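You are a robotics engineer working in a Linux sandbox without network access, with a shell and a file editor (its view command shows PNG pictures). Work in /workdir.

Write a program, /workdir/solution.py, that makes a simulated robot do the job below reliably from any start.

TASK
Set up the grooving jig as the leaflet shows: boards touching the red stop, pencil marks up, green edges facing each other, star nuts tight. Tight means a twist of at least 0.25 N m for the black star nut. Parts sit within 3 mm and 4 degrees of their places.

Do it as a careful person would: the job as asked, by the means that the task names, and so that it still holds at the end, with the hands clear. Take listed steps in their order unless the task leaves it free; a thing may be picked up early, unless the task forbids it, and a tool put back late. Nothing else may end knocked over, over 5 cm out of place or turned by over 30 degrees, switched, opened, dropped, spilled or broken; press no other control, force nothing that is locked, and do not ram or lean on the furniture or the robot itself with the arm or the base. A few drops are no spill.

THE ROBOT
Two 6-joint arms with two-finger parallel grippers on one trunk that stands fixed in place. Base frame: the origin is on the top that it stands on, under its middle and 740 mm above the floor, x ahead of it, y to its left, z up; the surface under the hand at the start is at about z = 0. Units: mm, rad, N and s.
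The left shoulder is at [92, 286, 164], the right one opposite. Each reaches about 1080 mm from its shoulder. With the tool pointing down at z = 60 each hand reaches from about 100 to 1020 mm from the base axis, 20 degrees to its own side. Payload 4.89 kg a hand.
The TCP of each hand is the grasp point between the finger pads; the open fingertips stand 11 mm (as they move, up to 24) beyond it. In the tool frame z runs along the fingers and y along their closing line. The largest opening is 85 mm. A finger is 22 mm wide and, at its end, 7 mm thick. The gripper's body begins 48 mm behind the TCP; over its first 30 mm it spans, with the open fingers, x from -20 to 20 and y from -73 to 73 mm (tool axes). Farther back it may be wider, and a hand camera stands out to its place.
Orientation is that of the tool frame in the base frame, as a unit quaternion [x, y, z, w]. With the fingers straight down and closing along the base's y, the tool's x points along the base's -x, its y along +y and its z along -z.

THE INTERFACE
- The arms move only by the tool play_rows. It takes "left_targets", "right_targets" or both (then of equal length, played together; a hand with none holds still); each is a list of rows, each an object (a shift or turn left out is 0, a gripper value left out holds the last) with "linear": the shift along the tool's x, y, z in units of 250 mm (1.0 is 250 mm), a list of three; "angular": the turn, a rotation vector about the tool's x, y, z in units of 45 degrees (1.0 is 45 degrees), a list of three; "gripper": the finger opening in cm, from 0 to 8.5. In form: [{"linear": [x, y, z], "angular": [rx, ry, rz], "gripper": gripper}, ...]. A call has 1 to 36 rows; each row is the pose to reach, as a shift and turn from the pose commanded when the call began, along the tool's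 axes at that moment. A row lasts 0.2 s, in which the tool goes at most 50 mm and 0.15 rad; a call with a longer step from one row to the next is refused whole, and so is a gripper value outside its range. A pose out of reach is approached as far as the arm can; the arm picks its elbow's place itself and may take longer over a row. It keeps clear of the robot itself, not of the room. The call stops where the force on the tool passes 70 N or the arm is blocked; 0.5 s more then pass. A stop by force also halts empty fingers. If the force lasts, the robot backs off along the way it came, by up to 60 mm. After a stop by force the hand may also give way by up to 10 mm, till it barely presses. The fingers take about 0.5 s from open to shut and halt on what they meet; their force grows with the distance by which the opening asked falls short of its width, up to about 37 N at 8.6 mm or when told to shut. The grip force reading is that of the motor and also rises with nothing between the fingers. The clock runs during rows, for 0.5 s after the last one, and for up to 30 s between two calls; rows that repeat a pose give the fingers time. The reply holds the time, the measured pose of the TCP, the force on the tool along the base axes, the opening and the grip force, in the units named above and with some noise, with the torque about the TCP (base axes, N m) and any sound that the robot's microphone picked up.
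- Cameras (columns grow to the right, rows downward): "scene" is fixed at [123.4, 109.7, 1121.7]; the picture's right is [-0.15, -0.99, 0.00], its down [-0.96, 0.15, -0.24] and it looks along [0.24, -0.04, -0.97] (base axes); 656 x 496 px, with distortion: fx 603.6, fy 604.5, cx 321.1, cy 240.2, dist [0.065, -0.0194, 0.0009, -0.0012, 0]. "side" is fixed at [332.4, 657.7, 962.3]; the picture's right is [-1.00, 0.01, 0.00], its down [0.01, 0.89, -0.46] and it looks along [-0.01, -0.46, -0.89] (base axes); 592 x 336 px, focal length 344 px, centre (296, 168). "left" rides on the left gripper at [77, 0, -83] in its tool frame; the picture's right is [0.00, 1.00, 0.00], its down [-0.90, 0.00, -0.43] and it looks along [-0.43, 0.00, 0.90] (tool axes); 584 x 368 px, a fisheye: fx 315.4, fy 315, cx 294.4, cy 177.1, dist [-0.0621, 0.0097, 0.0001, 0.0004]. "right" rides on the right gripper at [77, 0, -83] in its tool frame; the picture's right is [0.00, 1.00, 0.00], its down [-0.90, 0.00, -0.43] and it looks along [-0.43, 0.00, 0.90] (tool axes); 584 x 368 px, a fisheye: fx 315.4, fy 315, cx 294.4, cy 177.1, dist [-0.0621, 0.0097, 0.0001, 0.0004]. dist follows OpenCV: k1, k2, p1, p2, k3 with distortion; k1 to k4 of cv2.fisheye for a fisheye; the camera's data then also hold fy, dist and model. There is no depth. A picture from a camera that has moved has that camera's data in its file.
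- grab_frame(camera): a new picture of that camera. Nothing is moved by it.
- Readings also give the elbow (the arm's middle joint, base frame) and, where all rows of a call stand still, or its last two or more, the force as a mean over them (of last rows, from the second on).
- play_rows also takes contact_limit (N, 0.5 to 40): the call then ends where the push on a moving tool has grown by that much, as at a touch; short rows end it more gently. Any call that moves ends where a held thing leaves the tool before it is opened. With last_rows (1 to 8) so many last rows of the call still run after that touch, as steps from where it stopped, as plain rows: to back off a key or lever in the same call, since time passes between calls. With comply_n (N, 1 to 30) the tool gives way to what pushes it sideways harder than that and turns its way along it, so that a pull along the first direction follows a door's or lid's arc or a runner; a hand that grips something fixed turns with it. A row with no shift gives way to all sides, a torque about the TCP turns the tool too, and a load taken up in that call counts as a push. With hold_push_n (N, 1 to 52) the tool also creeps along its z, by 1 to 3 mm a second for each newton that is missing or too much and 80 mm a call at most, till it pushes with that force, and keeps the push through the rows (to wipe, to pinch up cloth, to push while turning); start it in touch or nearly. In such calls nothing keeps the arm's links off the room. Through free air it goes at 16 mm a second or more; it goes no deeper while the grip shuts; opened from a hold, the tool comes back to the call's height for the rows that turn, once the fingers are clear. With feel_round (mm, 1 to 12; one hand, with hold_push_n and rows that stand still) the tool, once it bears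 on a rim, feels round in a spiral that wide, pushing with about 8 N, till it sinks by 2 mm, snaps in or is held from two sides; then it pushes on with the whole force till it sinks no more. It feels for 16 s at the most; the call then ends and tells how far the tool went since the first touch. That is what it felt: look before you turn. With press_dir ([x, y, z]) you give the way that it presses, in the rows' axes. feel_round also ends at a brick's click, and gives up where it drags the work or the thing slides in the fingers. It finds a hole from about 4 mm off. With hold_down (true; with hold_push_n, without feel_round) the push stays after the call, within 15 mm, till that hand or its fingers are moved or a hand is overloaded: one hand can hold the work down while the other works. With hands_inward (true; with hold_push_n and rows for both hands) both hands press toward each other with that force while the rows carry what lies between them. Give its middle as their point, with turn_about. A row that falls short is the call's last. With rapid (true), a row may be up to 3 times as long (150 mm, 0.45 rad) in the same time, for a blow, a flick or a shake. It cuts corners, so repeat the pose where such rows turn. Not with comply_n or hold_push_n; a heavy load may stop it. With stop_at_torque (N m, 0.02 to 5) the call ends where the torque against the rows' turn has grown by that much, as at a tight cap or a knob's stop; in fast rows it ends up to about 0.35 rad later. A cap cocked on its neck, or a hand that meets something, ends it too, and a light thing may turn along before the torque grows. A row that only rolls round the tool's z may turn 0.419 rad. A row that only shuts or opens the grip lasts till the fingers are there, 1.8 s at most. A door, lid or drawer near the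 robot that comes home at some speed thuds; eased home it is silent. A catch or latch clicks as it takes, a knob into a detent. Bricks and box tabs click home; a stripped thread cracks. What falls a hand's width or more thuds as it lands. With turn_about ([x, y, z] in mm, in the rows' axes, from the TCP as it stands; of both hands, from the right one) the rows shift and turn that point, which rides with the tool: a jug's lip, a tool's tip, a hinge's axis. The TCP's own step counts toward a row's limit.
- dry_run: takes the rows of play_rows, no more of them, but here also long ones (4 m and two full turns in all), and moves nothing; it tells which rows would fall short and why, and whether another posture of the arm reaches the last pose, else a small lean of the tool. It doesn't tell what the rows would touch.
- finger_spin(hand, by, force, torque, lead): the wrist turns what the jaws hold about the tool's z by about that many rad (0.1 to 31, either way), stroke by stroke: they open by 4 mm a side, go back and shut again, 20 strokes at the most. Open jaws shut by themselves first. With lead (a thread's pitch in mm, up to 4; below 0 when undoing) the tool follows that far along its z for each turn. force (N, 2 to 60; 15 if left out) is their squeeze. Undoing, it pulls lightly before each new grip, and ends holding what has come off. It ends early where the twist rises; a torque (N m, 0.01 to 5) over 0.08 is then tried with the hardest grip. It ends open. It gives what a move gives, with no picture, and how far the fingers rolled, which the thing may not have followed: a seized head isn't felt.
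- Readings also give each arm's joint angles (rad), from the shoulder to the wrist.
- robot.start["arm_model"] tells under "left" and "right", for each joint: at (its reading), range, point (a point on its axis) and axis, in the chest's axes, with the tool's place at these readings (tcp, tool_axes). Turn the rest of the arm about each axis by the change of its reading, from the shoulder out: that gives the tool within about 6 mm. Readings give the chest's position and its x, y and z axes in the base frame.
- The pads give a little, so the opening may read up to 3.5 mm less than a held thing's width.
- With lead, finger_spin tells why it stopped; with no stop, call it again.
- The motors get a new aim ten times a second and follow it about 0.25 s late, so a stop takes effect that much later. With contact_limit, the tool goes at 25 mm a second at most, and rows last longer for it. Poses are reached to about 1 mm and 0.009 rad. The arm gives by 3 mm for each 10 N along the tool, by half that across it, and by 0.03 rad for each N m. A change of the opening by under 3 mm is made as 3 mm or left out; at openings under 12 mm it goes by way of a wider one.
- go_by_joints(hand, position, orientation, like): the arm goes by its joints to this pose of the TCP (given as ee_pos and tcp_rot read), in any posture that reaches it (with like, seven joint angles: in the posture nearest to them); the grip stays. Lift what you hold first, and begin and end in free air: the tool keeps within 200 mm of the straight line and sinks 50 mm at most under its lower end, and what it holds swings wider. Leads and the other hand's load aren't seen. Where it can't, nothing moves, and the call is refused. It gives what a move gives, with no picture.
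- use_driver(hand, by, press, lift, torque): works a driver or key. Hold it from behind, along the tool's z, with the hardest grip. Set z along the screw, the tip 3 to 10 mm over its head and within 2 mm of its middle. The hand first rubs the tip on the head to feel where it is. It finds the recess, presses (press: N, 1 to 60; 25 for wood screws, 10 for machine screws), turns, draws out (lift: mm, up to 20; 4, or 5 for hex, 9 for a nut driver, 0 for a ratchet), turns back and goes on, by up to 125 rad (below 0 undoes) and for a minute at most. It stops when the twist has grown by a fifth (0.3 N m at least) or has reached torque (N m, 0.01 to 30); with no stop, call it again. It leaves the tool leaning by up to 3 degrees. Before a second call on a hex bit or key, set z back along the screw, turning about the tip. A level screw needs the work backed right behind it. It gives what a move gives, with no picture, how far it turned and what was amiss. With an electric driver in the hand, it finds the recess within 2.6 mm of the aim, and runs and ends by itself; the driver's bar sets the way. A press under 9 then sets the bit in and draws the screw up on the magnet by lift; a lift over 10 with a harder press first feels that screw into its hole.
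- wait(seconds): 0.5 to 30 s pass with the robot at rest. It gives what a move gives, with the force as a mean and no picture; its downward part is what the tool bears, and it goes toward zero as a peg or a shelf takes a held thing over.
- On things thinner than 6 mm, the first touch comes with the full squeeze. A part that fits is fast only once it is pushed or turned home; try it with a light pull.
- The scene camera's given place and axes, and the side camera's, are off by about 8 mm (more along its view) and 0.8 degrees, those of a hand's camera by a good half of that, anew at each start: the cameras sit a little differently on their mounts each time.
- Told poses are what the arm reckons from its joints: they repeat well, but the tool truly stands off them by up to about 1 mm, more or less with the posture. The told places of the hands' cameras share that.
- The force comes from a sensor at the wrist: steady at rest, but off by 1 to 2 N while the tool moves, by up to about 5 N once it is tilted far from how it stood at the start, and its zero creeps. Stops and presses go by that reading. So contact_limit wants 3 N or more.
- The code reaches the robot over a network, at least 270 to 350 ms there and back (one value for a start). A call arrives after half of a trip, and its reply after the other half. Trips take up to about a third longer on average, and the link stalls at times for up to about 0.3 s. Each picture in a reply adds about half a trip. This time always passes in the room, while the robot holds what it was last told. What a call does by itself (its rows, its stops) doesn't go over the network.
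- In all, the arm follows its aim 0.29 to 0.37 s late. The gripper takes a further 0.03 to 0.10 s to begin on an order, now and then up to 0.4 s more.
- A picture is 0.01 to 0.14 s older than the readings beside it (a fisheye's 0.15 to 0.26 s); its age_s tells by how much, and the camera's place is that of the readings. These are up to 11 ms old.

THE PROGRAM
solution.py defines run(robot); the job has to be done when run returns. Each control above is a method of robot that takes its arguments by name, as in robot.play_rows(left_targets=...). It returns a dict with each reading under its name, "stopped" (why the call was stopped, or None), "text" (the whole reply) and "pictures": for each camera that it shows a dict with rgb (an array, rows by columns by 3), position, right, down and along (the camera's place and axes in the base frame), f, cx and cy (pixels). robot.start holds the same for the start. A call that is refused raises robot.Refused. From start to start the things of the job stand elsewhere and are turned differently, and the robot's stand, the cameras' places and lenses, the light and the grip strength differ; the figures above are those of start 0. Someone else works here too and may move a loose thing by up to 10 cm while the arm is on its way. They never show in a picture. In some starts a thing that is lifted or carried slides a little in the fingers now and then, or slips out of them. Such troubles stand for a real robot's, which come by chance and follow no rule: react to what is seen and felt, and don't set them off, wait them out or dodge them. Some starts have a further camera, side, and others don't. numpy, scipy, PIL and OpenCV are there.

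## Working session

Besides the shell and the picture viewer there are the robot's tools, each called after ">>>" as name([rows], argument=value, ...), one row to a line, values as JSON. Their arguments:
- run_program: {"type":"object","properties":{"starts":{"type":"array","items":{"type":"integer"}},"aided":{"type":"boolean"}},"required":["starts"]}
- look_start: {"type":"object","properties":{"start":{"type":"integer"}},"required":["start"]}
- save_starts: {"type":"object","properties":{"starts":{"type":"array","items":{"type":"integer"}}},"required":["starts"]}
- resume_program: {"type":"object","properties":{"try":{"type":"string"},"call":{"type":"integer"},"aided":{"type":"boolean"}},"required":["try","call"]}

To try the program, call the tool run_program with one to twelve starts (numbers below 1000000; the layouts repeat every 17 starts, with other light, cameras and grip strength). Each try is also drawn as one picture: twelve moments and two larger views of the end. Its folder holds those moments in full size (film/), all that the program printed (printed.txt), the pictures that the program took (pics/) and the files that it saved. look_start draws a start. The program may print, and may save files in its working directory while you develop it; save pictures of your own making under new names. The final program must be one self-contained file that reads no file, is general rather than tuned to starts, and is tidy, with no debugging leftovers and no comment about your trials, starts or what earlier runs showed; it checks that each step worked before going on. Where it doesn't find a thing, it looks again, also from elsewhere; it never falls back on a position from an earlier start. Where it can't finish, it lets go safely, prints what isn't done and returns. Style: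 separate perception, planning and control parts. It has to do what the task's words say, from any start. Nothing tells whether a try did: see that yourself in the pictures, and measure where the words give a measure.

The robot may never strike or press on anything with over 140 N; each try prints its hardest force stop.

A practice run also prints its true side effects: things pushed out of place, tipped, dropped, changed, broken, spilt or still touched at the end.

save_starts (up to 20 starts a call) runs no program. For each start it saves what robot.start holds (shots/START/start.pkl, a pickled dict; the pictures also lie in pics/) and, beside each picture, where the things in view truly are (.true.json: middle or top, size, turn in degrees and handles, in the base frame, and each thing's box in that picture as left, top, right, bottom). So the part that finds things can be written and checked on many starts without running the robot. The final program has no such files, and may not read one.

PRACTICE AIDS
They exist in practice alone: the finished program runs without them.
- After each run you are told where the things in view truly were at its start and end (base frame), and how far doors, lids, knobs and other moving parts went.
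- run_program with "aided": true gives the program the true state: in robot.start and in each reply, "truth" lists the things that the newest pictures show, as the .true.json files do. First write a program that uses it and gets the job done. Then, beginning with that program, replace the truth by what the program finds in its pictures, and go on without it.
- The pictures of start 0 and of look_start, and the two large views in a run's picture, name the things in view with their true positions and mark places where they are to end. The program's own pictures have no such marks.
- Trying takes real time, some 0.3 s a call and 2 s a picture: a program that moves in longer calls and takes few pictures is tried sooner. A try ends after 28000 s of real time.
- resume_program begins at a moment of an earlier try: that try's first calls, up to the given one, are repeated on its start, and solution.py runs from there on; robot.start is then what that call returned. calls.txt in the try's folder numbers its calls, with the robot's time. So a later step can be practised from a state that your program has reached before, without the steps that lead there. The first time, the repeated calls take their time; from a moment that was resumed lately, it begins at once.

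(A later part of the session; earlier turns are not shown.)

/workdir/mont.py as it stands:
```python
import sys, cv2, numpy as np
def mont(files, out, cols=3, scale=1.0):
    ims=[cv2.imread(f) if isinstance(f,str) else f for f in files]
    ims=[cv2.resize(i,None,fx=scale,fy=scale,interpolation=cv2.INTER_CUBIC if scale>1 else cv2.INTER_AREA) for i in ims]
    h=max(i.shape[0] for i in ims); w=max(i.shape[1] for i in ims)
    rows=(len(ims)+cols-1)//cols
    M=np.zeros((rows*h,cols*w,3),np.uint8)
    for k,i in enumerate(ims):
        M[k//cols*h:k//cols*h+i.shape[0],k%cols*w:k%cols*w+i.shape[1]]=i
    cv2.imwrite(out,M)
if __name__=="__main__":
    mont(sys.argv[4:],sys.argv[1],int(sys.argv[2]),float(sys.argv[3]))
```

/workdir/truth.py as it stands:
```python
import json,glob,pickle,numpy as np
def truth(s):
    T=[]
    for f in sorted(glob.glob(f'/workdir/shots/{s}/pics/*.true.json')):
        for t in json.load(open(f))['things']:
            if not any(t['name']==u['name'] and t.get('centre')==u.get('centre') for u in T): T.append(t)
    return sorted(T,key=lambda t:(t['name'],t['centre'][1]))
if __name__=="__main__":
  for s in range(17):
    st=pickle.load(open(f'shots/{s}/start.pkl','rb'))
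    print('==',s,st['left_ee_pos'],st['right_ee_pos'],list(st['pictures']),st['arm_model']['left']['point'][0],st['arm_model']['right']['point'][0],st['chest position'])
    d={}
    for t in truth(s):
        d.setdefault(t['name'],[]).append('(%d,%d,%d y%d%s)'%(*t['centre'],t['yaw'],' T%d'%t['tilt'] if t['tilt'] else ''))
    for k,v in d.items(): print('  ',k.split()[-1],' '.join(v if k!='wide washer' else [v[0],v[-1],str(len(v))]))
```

```bash
cd /workdir; cat > lib0.py <<'E'
import numpy as np, cv2, pickle
from scipy.spatial.transform import Rotation as Rot
def down(yaw=0.0, pitch=0.0, roll=0.0):
    return (Rot.from_euler('z',yaw,degrees=True)*Rot.from_euler('y',-pitch,degrees=True)*Rot.from_euler('x',roll,degrees=True)*Rot.from_quat([0,1,0,0])).as_matrix()
class Arm:
    def __init__(s, robot, name):
        s.r=robot; s.n=name; s.last=robot.start
        s.p=np.array(robot.start[name+'_ee_pos'],float); s.R=Rot.from_quat(robot.start[name+'_tcp_rot']).as_matrix()
    def meas(s):
        return np.array(s.last[s.n+'_ee_pos'],float), Rot.from_quat(s.last[s.n+'_tcp_rot']).as_matrix()
    def go(s,p,R=None,g=None,step=45,astep=0.14,hold=0,**kw):
        p=np.array(p,float); R=s.R if R is None else R
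        d=s.R.T@(p-s.p); w=Rot.from_matrix(s.R.T@R).as_rotvec()
        n=int(max(1,np.ceil(np.linalg.norm(d)/step),np.ceil(np.linalg.norm(w)/astep)))
        if n+hold>36:
            s.go((s.p+p)/2, s.R@Rot.from_rotvec(w/2).as_matrix(),g,step,astep,**kw); return s.go(p,R,g,step,astep,hold,**kw)
        rows=[]
        for i in list(range(1,n+1))+[n]*hold:
            r=dict(linear=list(d*i/n/250),angular=list(w*i/n/(np.pi/4)))
            if g is not None: r['gripper']=g/10
            rows.append(r)
        s.last=s.r.play_rows(**{s.n+'_targets':rows},**kw)
        s.p,s.R=p,R
        if s.last['stopped']: 
            print('STOP',s.last['stopped']); s.p,s.R=s.meas()
        return s.last
E
cat lib0.py > solution.py; cat >> solution.py <<'E'
def run(robot):
    L=Arm(robot,'left'); R=Arm(robot,'right')
    P=[]
    def snap(a):
        r=robot.grab_frame(camera=a.n); P.append(r['pictures'][a.n]); return r
    r=R.go([450,-150,330],down()); print(r['text']); print(r.keys(), r['pictures'].keys())
    L.go([400,500,330],down())
    for y in (-70,30,130,230):
        R.go([560,y,290],down(0,25),hold=1); r=snap(R)
        R.go([510,y,170],down(0,25),hold=1); snap(R)
    print(r['text'])
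    R.go([400,80,250],down(0,-25),hold=1); snap(R)
    R.go([370,150,120],down(0,-25),hold=1); snap(R)
    R.go([370,0,120],down(0,-25),hold=1); snap(R)
    R.go([460,80,100],down(0,0),hold=1); snap(R)
    R.go([460,-240,80],down(0,0),hold=1); snap(R)
    R.go([350,-240,160],down(0,-25),hold=1); snap(R)
    L.go([400,380,160],down(0,-25),hold=1); snap(L)
    pickle.dump(P,open('pics.pkl','wb'))
E
```

```text
(no output)
```

>>> run_program(starts=[0], aided=true)

```text
start 0: the program ran to its end; ended at 43 s after 32 calls; force stops 0; side effects: none; picture: runs/002_start0/film.png
truly, at the start (base frame, mm): penciled maple board middle [349.0, 324.0, 8.0], turned 0.0 degrees; walnut fence strip middle [348.0, 533.0, 8.0], turned -5.0 degrees; green-edged guide rail middle [292.0, -215.0, 6.0], turned 85.0 degrees; penciled maple board middle [363.0, 416.0, 8.0], turned -2.0 degrees; walnut fence strip middle [297.0, -145.0, 8.0], turned 2.0 degrees; green-edged guide rail middle [268.0, -301.0, 6.0], turned -84.0 degrees; wide washer middle [495.0, 146.0, 18.0], turned -90.0 degrees; wide washer middle [495.0, 102.0, 18.0], turned -90.0 degrees; wide washer middle [495.0, 58.0, 18.0], turned -90.0 degrees; wide washer middle [495.0, 14.0, 18.0], turned -90.0 degrees; black star nut middle [495.0, 258.0, 22.0], turned -90.0 degrees; black star nut middle [544.0, 157.0, 13.0], turned -175.0 degrees; black star nut middle [226.0, -359.0, 13.0], turned 172.0 degrees; black star nut middle [462.0, -241.0, 13.0], turned 145.0 degrees; grooving jig leaflet middle [679.0, 80.0, 133.0], turned -90.0 degrees; hardware board middle [495.0, 80.0, 9.0], turned -90.0 degrees
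truly, at the end (base frame, mm): penciled maple board middle [349.0, 324.0, 8.0], turned 0.0 degrees; walnut fence strip middle [348.0, 533.0, 8.0], turned -5.0 degrees; green-edged guide rail middle [292.0, -215.0, 6.0], turned 85.0 degrees; penciled maple board middle [363.0, 416.0, 8.0], turned -2.0 degrees; walnut fence strip middle [297.0, -145.0, 8.0], turned 2.0 degrees; green-edged guide rail middle [268.0, -301.0, 6.0], turned -84.0 degrees; wide washer middle [495.0, 146.0, 18.0], turned -90.0 degrees; wide washer middle [495.0, 102.0, 18.0], turned -90.0 degrees; wide washer middle [495.0, 58.0, 18.0], turned -90.0 degrees; wide washer middle [495.0, 14.0, 18.0], turned -90.0 degrees; black star nut middle [495.0, 258.0, 22.0], turned -90.0 degrees; black star nut middle [544.0, 157.0, 13.0], turned -175.0 degrees; black star nut middle [226.0, -359.0, 13.0], turned 172.0 degrees; black star nut middle [462.0, -241.0, 13.0], turned 145.0 degrees; hardware board middle [495.0, 80.0, 9.0], turned -90.0 degrees; grooving jig leaflet middle [679.0, 80.0, 133.0], turned -90.0 degrees
time_s: 1.9
left_ee_pos: [620.2, 417.3, 319.9]
left_tcp_rot: [0.0, 1.0, 0.0, 0.0]
left_force: [0.3, 0.0, 0.0]
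left_ft_torque: [0.0, 0.04, 0.0]
left_finger_gap: 85.1
left_grip_force: 0.0
left_joint angles: [-0.237, 0.124, 0.0, 1.506, 1.63, 1.571, -0.236]
left_elbow: [113.1, 426.1, 586.0]
right_ee_pos: [449.9, -150.2, 329.3]
right_tcp_rot: [0.0, 1.0, 0.001, 0.001]
right_force: [0.5, 0.5, -0.3]
right_ft_torque: [-0.06, 0.07, 0.0]
right_finger_gap: 85.1
right_grip_force: 0.1
right_joint angles: [0.318, -0.089, 0.0, 1.7, 1.614, 1.569, 0.318]
right_elbow: [21.9, -425.0, 587.0]
right joints allow a turn about the tool's z of: [2.618, -3.316]
chest position: [-0.0, -0.0, 164.1]
chest axes: [[1.0, -0.0001, 0.0], [0.0001, 1.0, 0.0], [0.0, 0.0, 1.0]]
dict_keys(['stopped', 'text', 'time_s', 'left_ee_pos', 'left_tcp_rot', 'left_force', 'left_ft_torque', 'left_finger_gap', 'left_grip_force', 'left_joint angles', 'left_elbow', 'right_ee_pos', 'right_tcp_rot', 'right_force', 'right_ft_torque', 'right_finger_gap', 'right_grip_force', 'right_joint angles', 'right_elbow', "right joints allow a turn about the tool's z of", 'chest position', 'chest axes', 'truth', 'pictures']) dict_keys([])
taken
```

```bash
cd /workdir; ls -R runs/002_start0 | head -80; cat runs/002_start0/calls.txt | cut -c1-200 | head; cd runs/002_start0; python3 -c "
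import pickle,cv2,sys
sys.path.insert(0,'/workdir')
from mont import mont
P=pickle.load(open('pics.pkl','rb'))
I=[p['rgb'][:,:,::-1] for p in P]
mont([i[::-1,::-1] for i in I[:8]],'/workdir/v/a.png',3,1.15)
mont(I[8:],'/workdir/v/b.png',3,1.15)
"
```

```text
runs/002_start0:
calls.txt
film
film.png
pics
pics.pkl
printed.txt
solution.py

runs/002_start0/film:
00_0s.png
01_6s.png
02_6s.png
03_11s.png
04_18s.png
05_23s.png
06_23s.png
07_29s.png
08_34s.png
09_40s.png
10_40s.png
11_43s.png

runs/002_start0/pics:
000_left.json
000_left.png
000_right.json
000_right.png
000_scene.json
000_scene.png
000_side.json
000_side.png
005_right.json
005_right.png
007_right.json
007_right.png
009_right.json
009_right.png
012_right.json
012_right.png
014_right.json
014_right.png
017_right.json
017_right.png
019_right.json
019_right.png
021_right.json
021_right.png
024_right.json
024_right.png
027_right.json
027_right.png
029_right.json
029_right.png
032_right.json
032_right.png
034_right.json
034_right.png
037_right.json
037_right.png
039_left.json
039_left.png
1 1.9 s play_rows
2 4.1 s play_rows
3 6.0 s play_rows
4 6.4 s grab_frame
5 8.4 s play_rows
6 8.7 s grab_frame
7 10.9 s play_rows
8 11.2 s grab_frame
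9 13.2 s play_rows
10 13.6 s grab_frame
```

View /workdir/v/a.png

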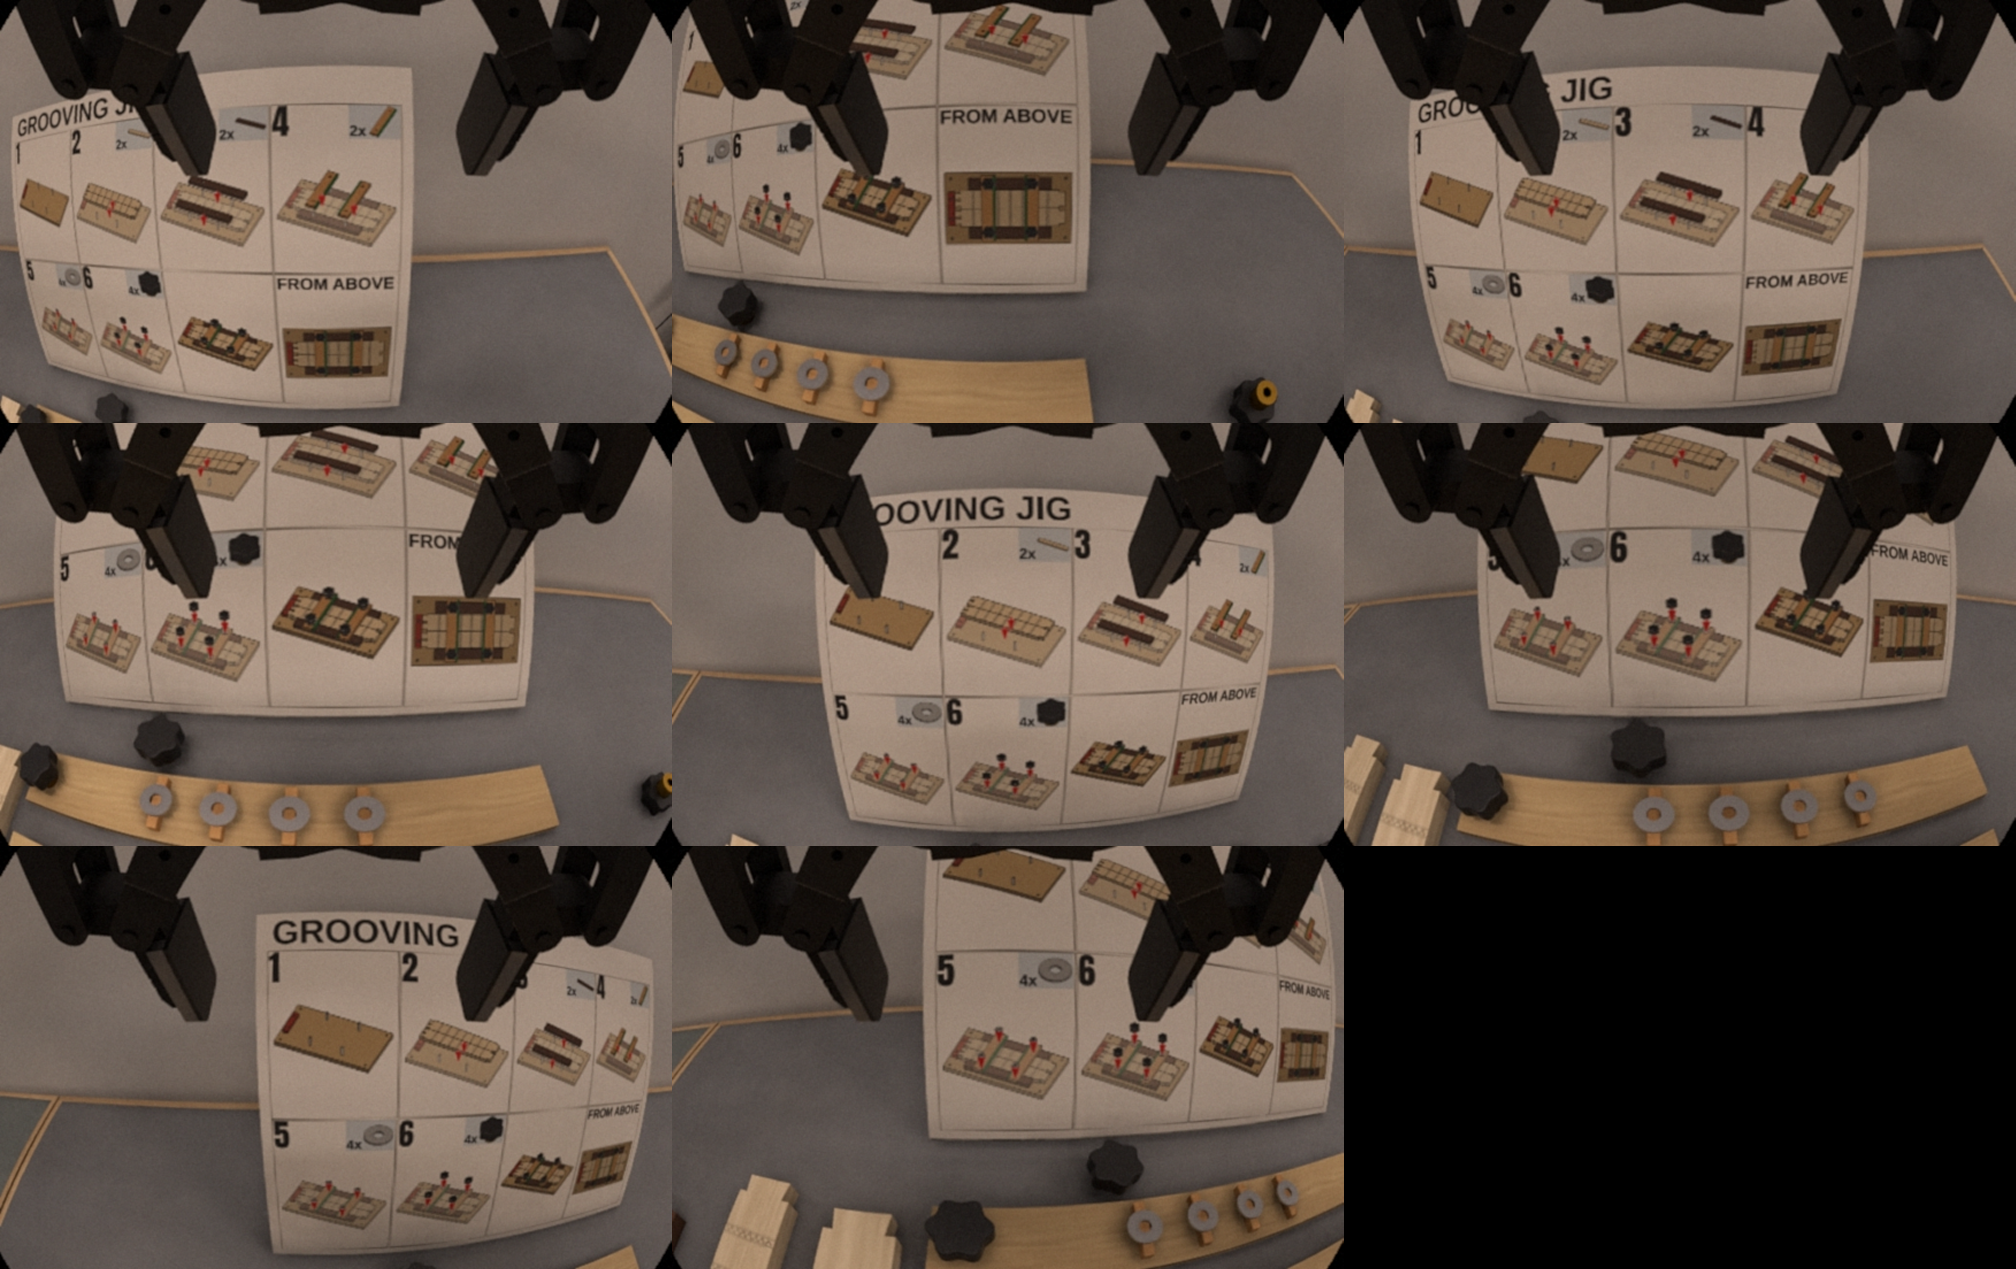

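View /workdir/v/b.png

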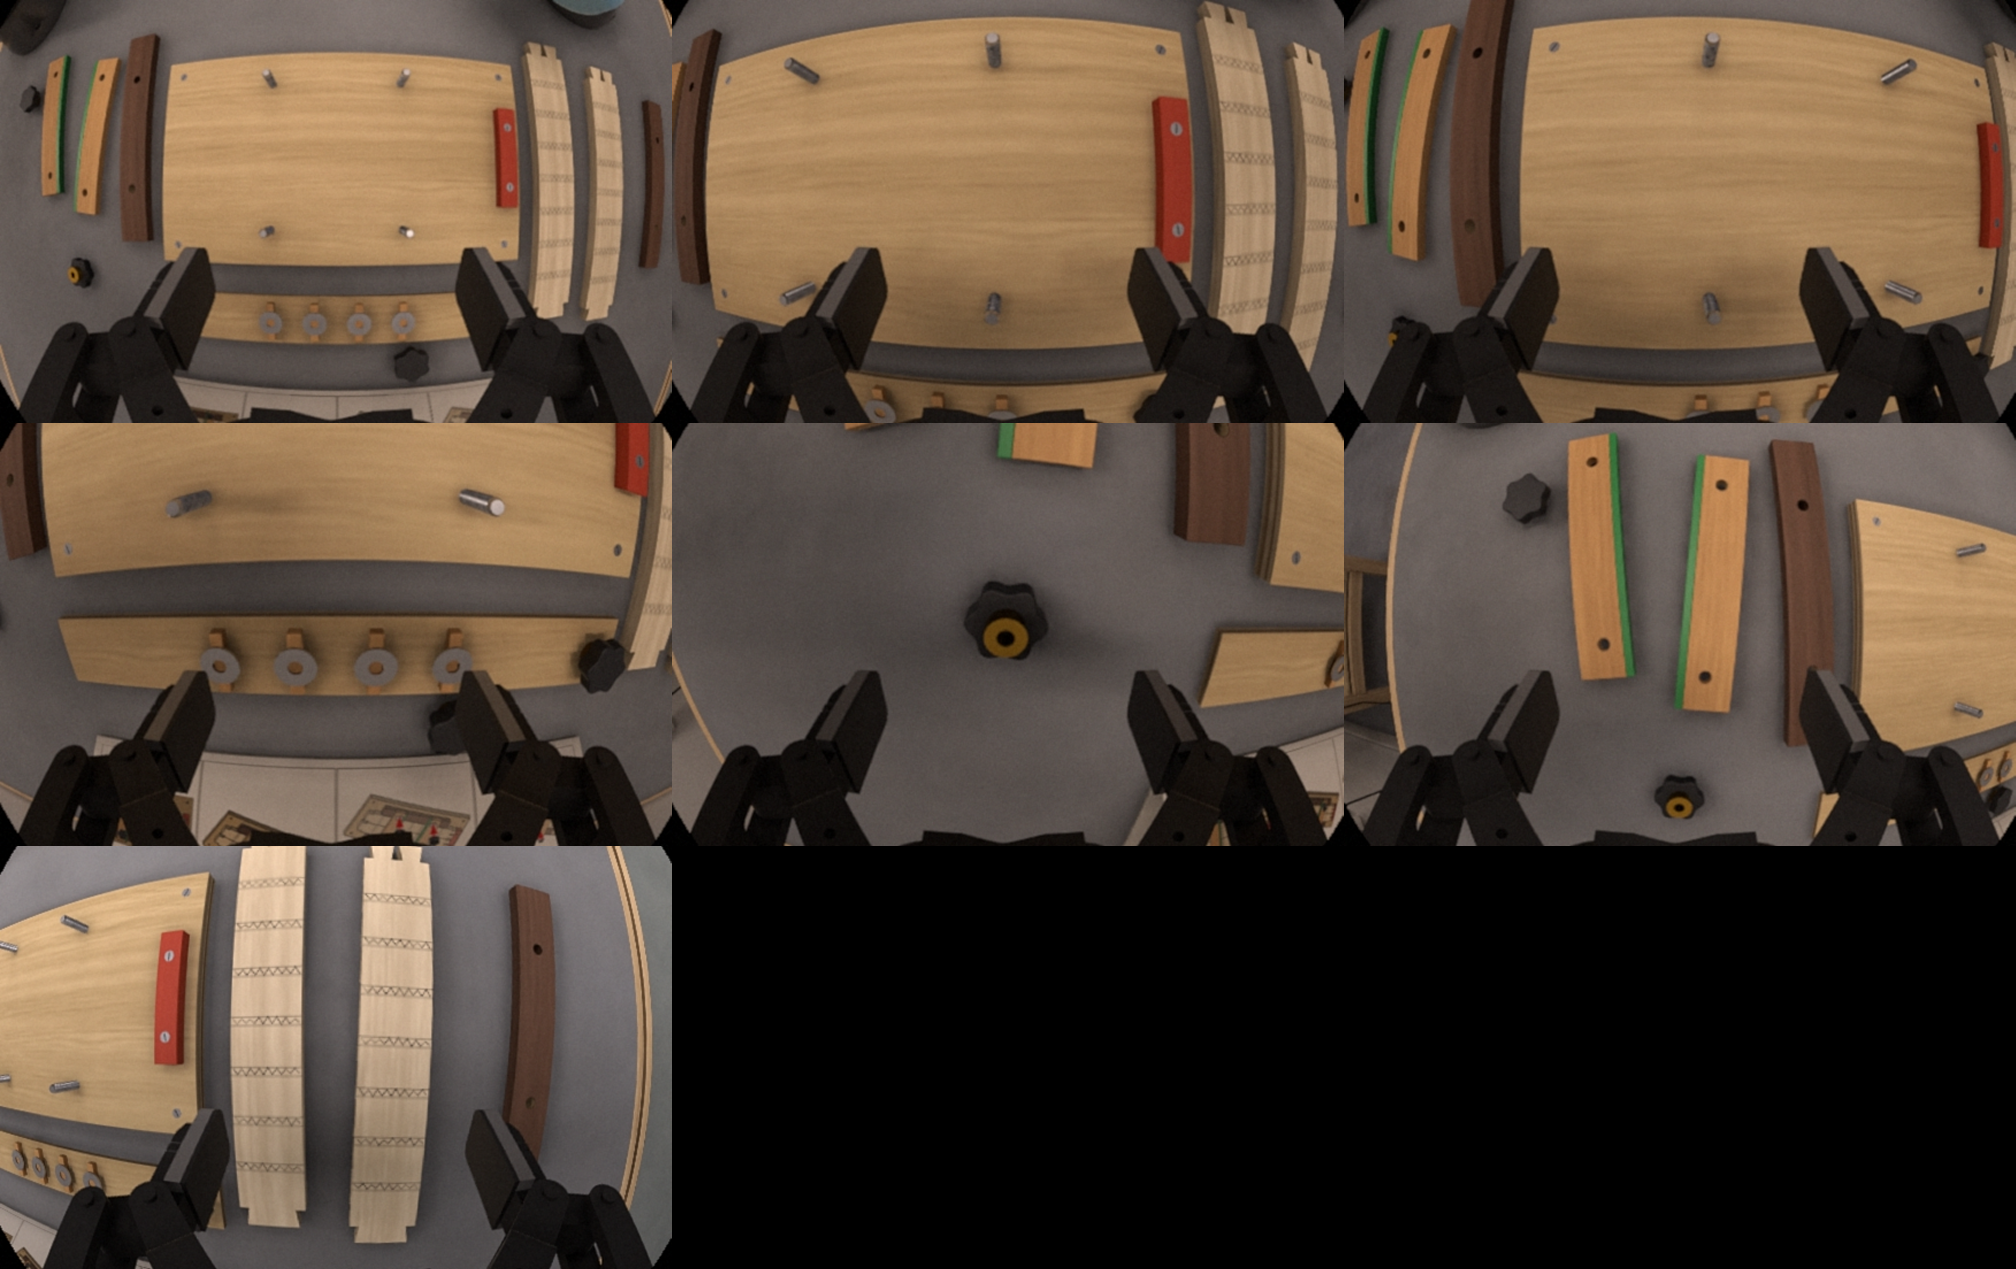

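```bash
cd /workdir; cat lib0.py > solution.py; cat >> solution.py <<'E'
def run(robot):
    L=Arm(robot,'left'); R=Arm(robot,'right')
    P=[]
    def snap(a):
        r=robot.grab_frame(camera=a.n); P.append(r['pictures'][a.n]); return r
    r=R.go([450,-150,330],down())
    L.go([400,500,330],down())
    for y in (-75,25,130):
        R.go([540,y,150],down(0,25),hold=1)
        R.go([590,y,115],down(0,30),hold=1); snap(R)
        R.go([540,y,150],down(0,25),hold=1)
    R.go([540,130,280],down(0,25),hold=1)
    for y in (130,25,-75):
        R.go([650,y,240],down(0,30),hold=1); snap(R)
    R.go([500,-75,280],down(0,25),hold=1)
    pickle.dump(P,open('pics.pkl','wb'))
E
```

```text
(no output)
```

>>> run_program(starts=[0])

```text
start 0: the program ran to its end; ended at 32 s after 22 calls; force stops 0; side effects: none; picture: runs/003_start0/film.png
truly, at the start (base frame, mm): penciled maple board middle [349.0, 324.0, 8.0], turned 0.0 degrees; walnut fence strip middle [348.0, 533.0, 8.0], turned -5.0 degrees; green-edged guide rail middle [292.0, -215.0, 6.0], turned 85.0 degrees; penciled maple board middle [363.0, 416.0, 8.0], turned -2.0 degrees; walnut fence strip middle [297.0, -145.0, 8.0], turned 2.0 degrees; green-edged guide rail middle [268.0, -301.0, 6.0], turned -84.0 degrees; wide washer middle [495.0, 146.0, 18.0], turned -90.0 degrees; wide washer middle [495.0, 102.0, 18.0], turned -90.0 degrees; wide washer middle [495.0, 58.0, 18.0], turned -90.0 degrees; wide washer middle [495.0, 14.0, 18.0], turned -90.0 degrees; black star nut middle [495.0, 258.0, 22.0], turned -90.0 degrees; black star nut middle [544.0, 157.0, 13.0], turned -175.0 degrees; black star nut middle [226.0, -359.0, 13.0], turned 172.0 degrees; black star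 nut middle [462.0, -241.0, 13.0], turned 145.0 degrees; grooving jig leaflet middle [679.0, 80.0, 133.0], turned -90.0 degrees; hardware board middle [495.0, 80.0, 9.0], turned -90.0 degrees
truly, at the end (base frame, mm): penciled maple board middle [349.0, 324.0, 8.0], turned 0.0 degrees; walnut fence strip middle [348.0, 533.0, 8.0], turned -5.0 degrees; green-edged guide rail middle [292.0, -215.0, 6.0], turned 85.0 degrees; penciled maple board middle [363.0, 416.0, 8.0], turned -2.0 degrees; walnut fence strip middle [297.0, -145.0, 8.0], turned 2.0 degrees; green-edged guide rail middle [268.0, -301.0, 6.0], turned -84.0 degrees; wide washer middle [495.0, 146.0, 18.0], turned -90.0 degrees; wide washer middle [495.0, 102.0, 18.0], turned -90.0 degrees; wide washer middle [495.0, 58.0, 18.0], turned -90.0 degrees; wide washer middle [495.0, 14.0, 18.0], turned -90.0 degrees; black star nut middle [495.0, 258.0, 22.0], turned -90.0 degrees; black star nut middle [544.0, 157.0, 13.0], turned -175.0 degrees; black star nut middle [226.0, -359.0, 13.0], turned 172.0 degrees; black star nut middle [462.0, -241.0, 13.0], turned 145.0 degrees; grooving jig leaflet middle [679.0, 80.0, 133.0], turned -90.0 degrees; hardware board middle [495.0, 80.0, 9.0], turned -90.0 degrees
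```

```bash
cd /workdir/runs/003_start0; python3 -c "
import pickle,cv2,sys
sys.path.insert(0,'/workdir')
from mont import mont
P=pickle.load(open('pics.pkl','rb'))
I=[p['rgb'][:,:,::-1] for p in P]
mont([cv2.convertScaleAbs(i[::-1,::-1][100:368,140:440],alpha=1.6) for i in I[:8]],'/workdir/v/a.png',3,2.2)
"
```

```text
(no output)
```

View /workdir/v/a.png

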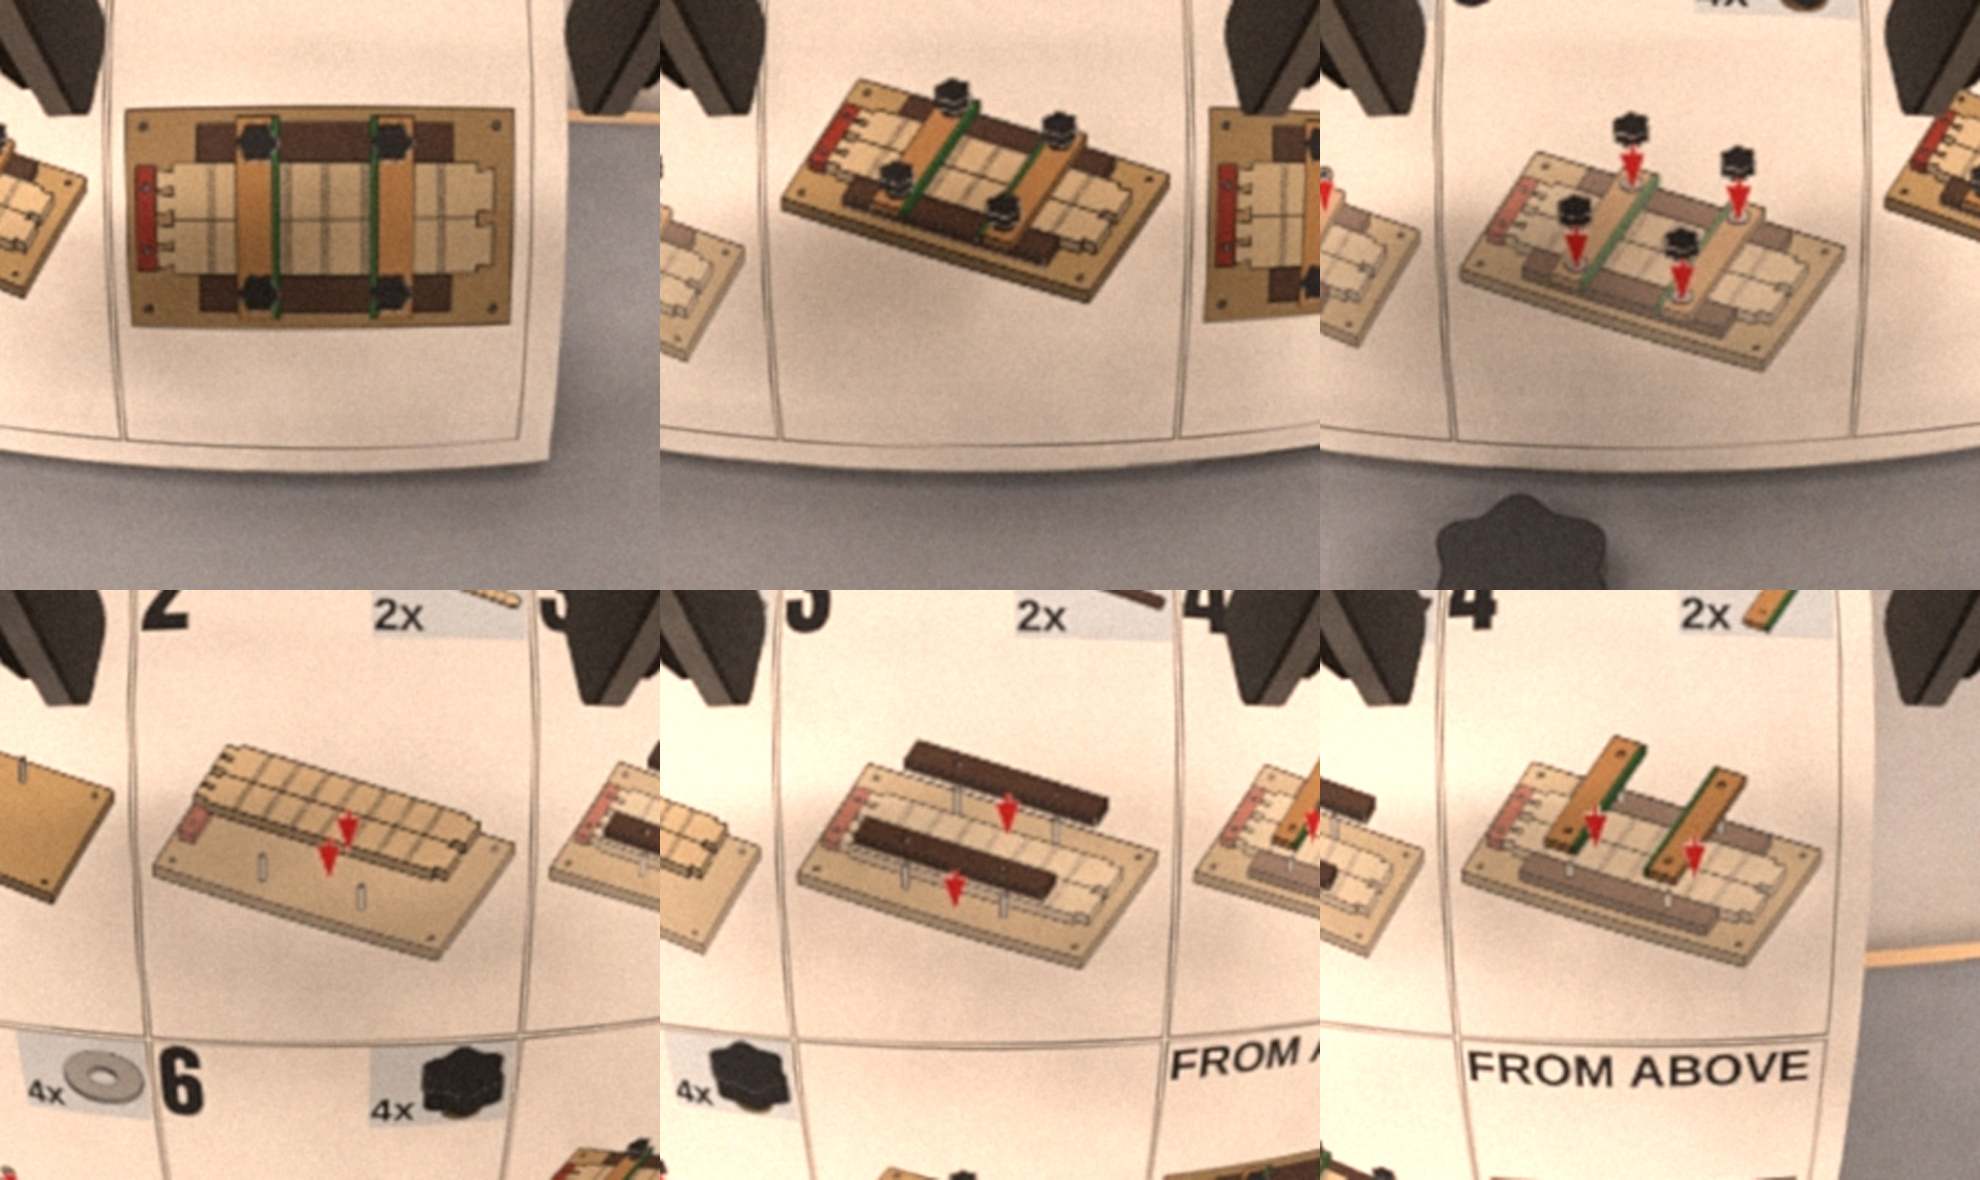

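```bash
cd /workdir
cat > cam.py <<'E'
import numpy as np, cv2
def axes(p): return np.array([p['right'],p['down'],p['along']],float)
def proj(p,X):
    X=np.asarray(X,float); c=(X-p['position'])@axes(p).T
    k=p['dist']; r=np.hypot(c[...,0],c[...,1])+1e-9; t=np.arctan2(r,c[...,2]); t2=t*t
    d=t*(1+t2*(k[0]+t2*(k[1]+t2*(k[2]+t2*k[3]))))/r
    return np.stack([p['cx']+p['f']*d*c[...,0],p['cy']+p['fy']*d*c[...,1]],-1)
def ortho(p,x0,x1,y0,y1,z,s=3):
    xs=np.arange(x1,x0,-1/s); ys=np.arange(y1,y0,-1/s)
    X,Y=np.meshgrid(xs,ys,indexing='ij')
    uv=proj(p,np.stack([X,Y,np.full_like(X,z)],-1)).astype(np.float32)
    return cv2.remap(p['rgb'][:,:,::-1].copy(),uv[...,0],uv[...,1],cv2.INTER_CUBIC)
def grid(im,x1,y1,s,step=20):
    im=im.copy()
    for x in np.arange(np.floor(x1/step)*step,x1-im.shape[0]/s,-step):
        r=int(round((x1-x)*s)); im[r:r+1,::4]=(255,255,0); cv2.putText(im,str(int(x)),(0,r),0,0.4,(255,255,255),1)
    for y in np.arange(np.floor(y1/step)*step,y1-im.shape[1]/s,-step):
        c=int(round((y1-y)*s)); im[::4,c:c+1]=(255,255,0); cv2.putText(im,str(int(y)),(c,10),0,0.4,(255,255,255),1)
    return im
E
python3 -c "
import pickle,cv2,numpy as np
from cam import *
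from mont import mont
P=pickle.load(open('runs/002_start0/pics.pkl','rb'))
a=grid(ortho(P[8],200,560,-140,300,18,2.2),560,300,2.2)
b=grid(ortho(P[13],140,500,-400,-80,12,2.2),500,-80,2.2)
c=grid(ortho(P[14],170,540,220,600,16,2.2),540,600,2.2)
d=grid(ortho(P[11],370,560,-140,300,18,2.2),560,300,2.2)
mont([a,b,c,d],'v/a.png',2,1)
"
```

```text
(no output)
```

View /workdir/v/a.png

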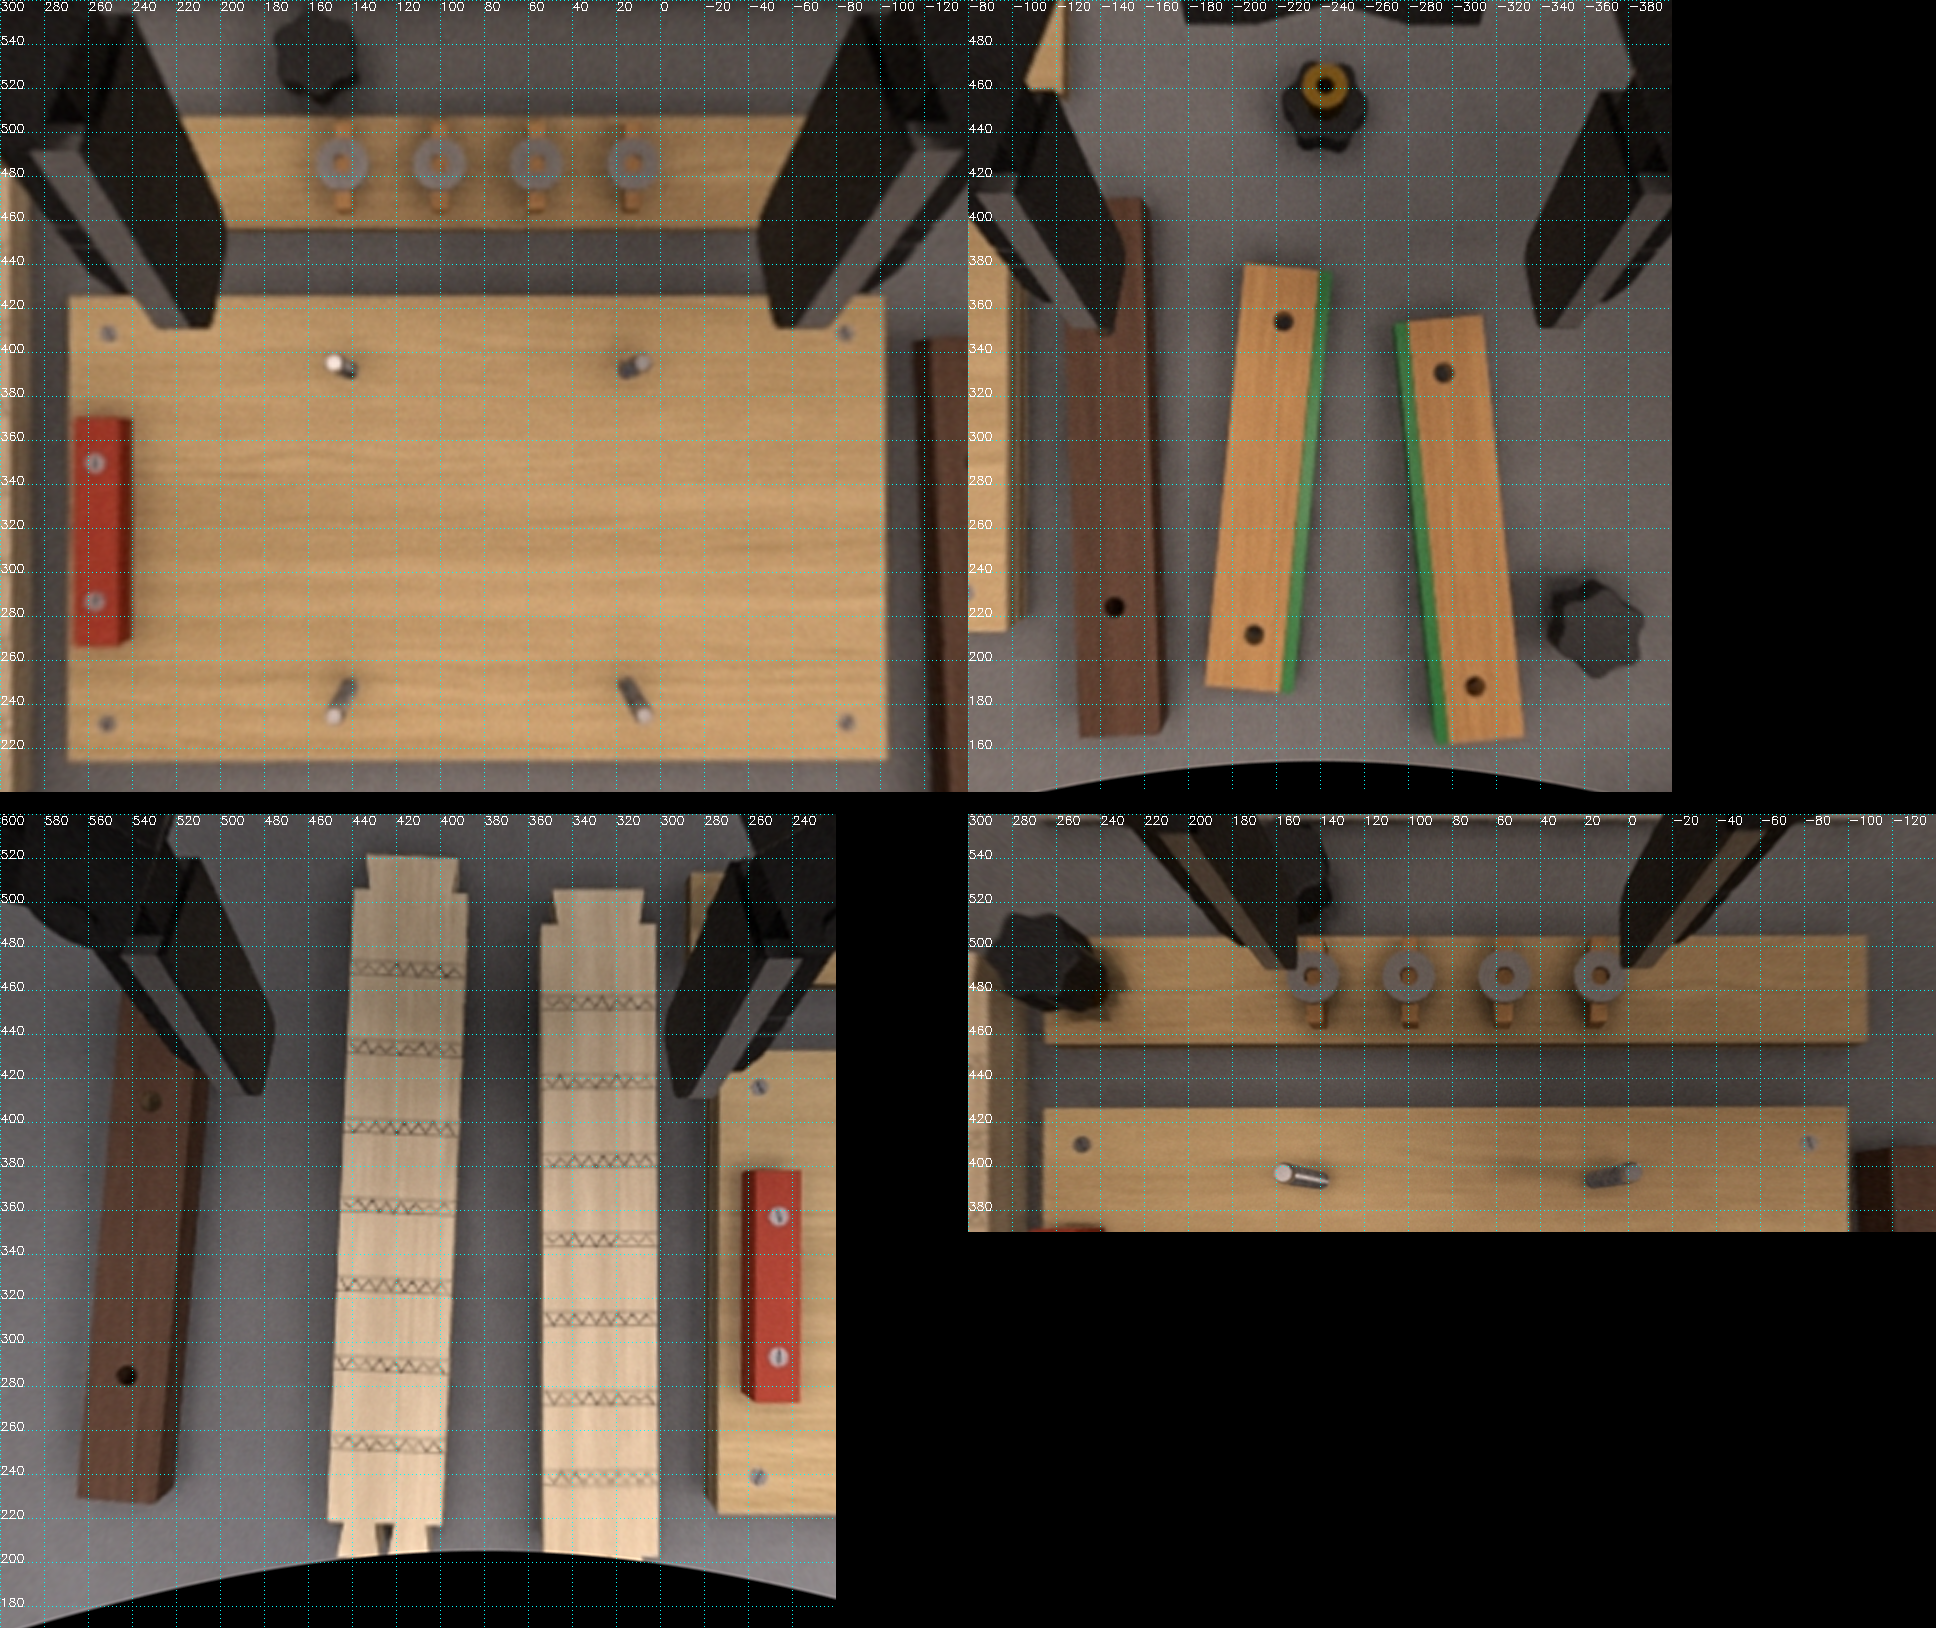

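```bash
cd /workdir; cat lib0.py > solution.py; cat >> solution.py <<'E'
def run(robot):
    L=Arm(robot,'left'); R=Arm(robot,'right')
    P=[]
    def snap(a):
        r=robot.grab_frame(camera=a.n); p=r['pictures'][a.n]; p['read']={k:v for k,v in r.items() if k!='pictures'}; p['hand']=a.n; P.append(p); return r
    def show(a,t=''):
        r=a.last; print(t,r['time_s'],r[a.n+'_ee_pos'],r[a.n+'_tcp_rot'],r[a.n+'_force'],r[a.n+'_finger_gap'],r['stopped'])
    L.go([380,600,400],down(),hold=1)
    R.go([420,-150,330],down(),hold=1)
    for yaw,pitch,h,dx,dy in [(0,-25,220,0,0),(0,0,130,-60,0),(90,-25,220,0,0),(90,0,130,0,-90),(90,-25,110,0,-60),(90,-25,110,0,60),(0,-25,130,0,0),(-90,-25,220,0,0),(-90,0,130,0,90),(-90,-25,110,0,60),(-45,-45,150,0,0),(45,15,130,0,0)]:
        M=down(yaw,pitch)
        al=M@np.array([-0.43,0,0.903])
        c=np.array([325+dx*0,80+dy*(pitch!=0),18])-al*(h+100)/-al[2]
        p=c-M@np.array([77,0,-83])
        R.go(p,M,hold=2); show(R,str(p.round(1))); snap(R)
    R.go([400,-120,200],down(),hold=1)
    R.go([480,-170,60],down(),hold=1)
    for g in (85,70,52,36,24,10,0):
        R.go([490,-175,35],down(),g=g,hold=4); show(R,'g')
        R.go([490,-175,0],down(),step=2,contact_limit=4); show(R,'touch'); 
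        if g==85: print(R.last['text'])
        r=robot.wait(seconds=0.5); R.last=r; show(R,'wait')
        R.p=R.meas()[0]
        R.go([490,-175,35],down(),hold=1)
    R.go([450,-175,200],down(),hold=1)
    for q in [(325,80,60),(396,143,80)]:
        R.go([q[0],q[1],100],down(),hold=1)
        R.go([q[0],q[1],q[2]+10],down(),hold=1)
        R.go([q[0],q[1],q[2]-30],down(),step=2,contact_limit=4); show(R,'touch')
        R.go([q[0],q[1],100],down(),hold=1)
    R.go([400,-120,250],down(),hold=1)
    pickle.dump(P,open('pics.pkl','wb'))
E
```

```text
(no output)
```

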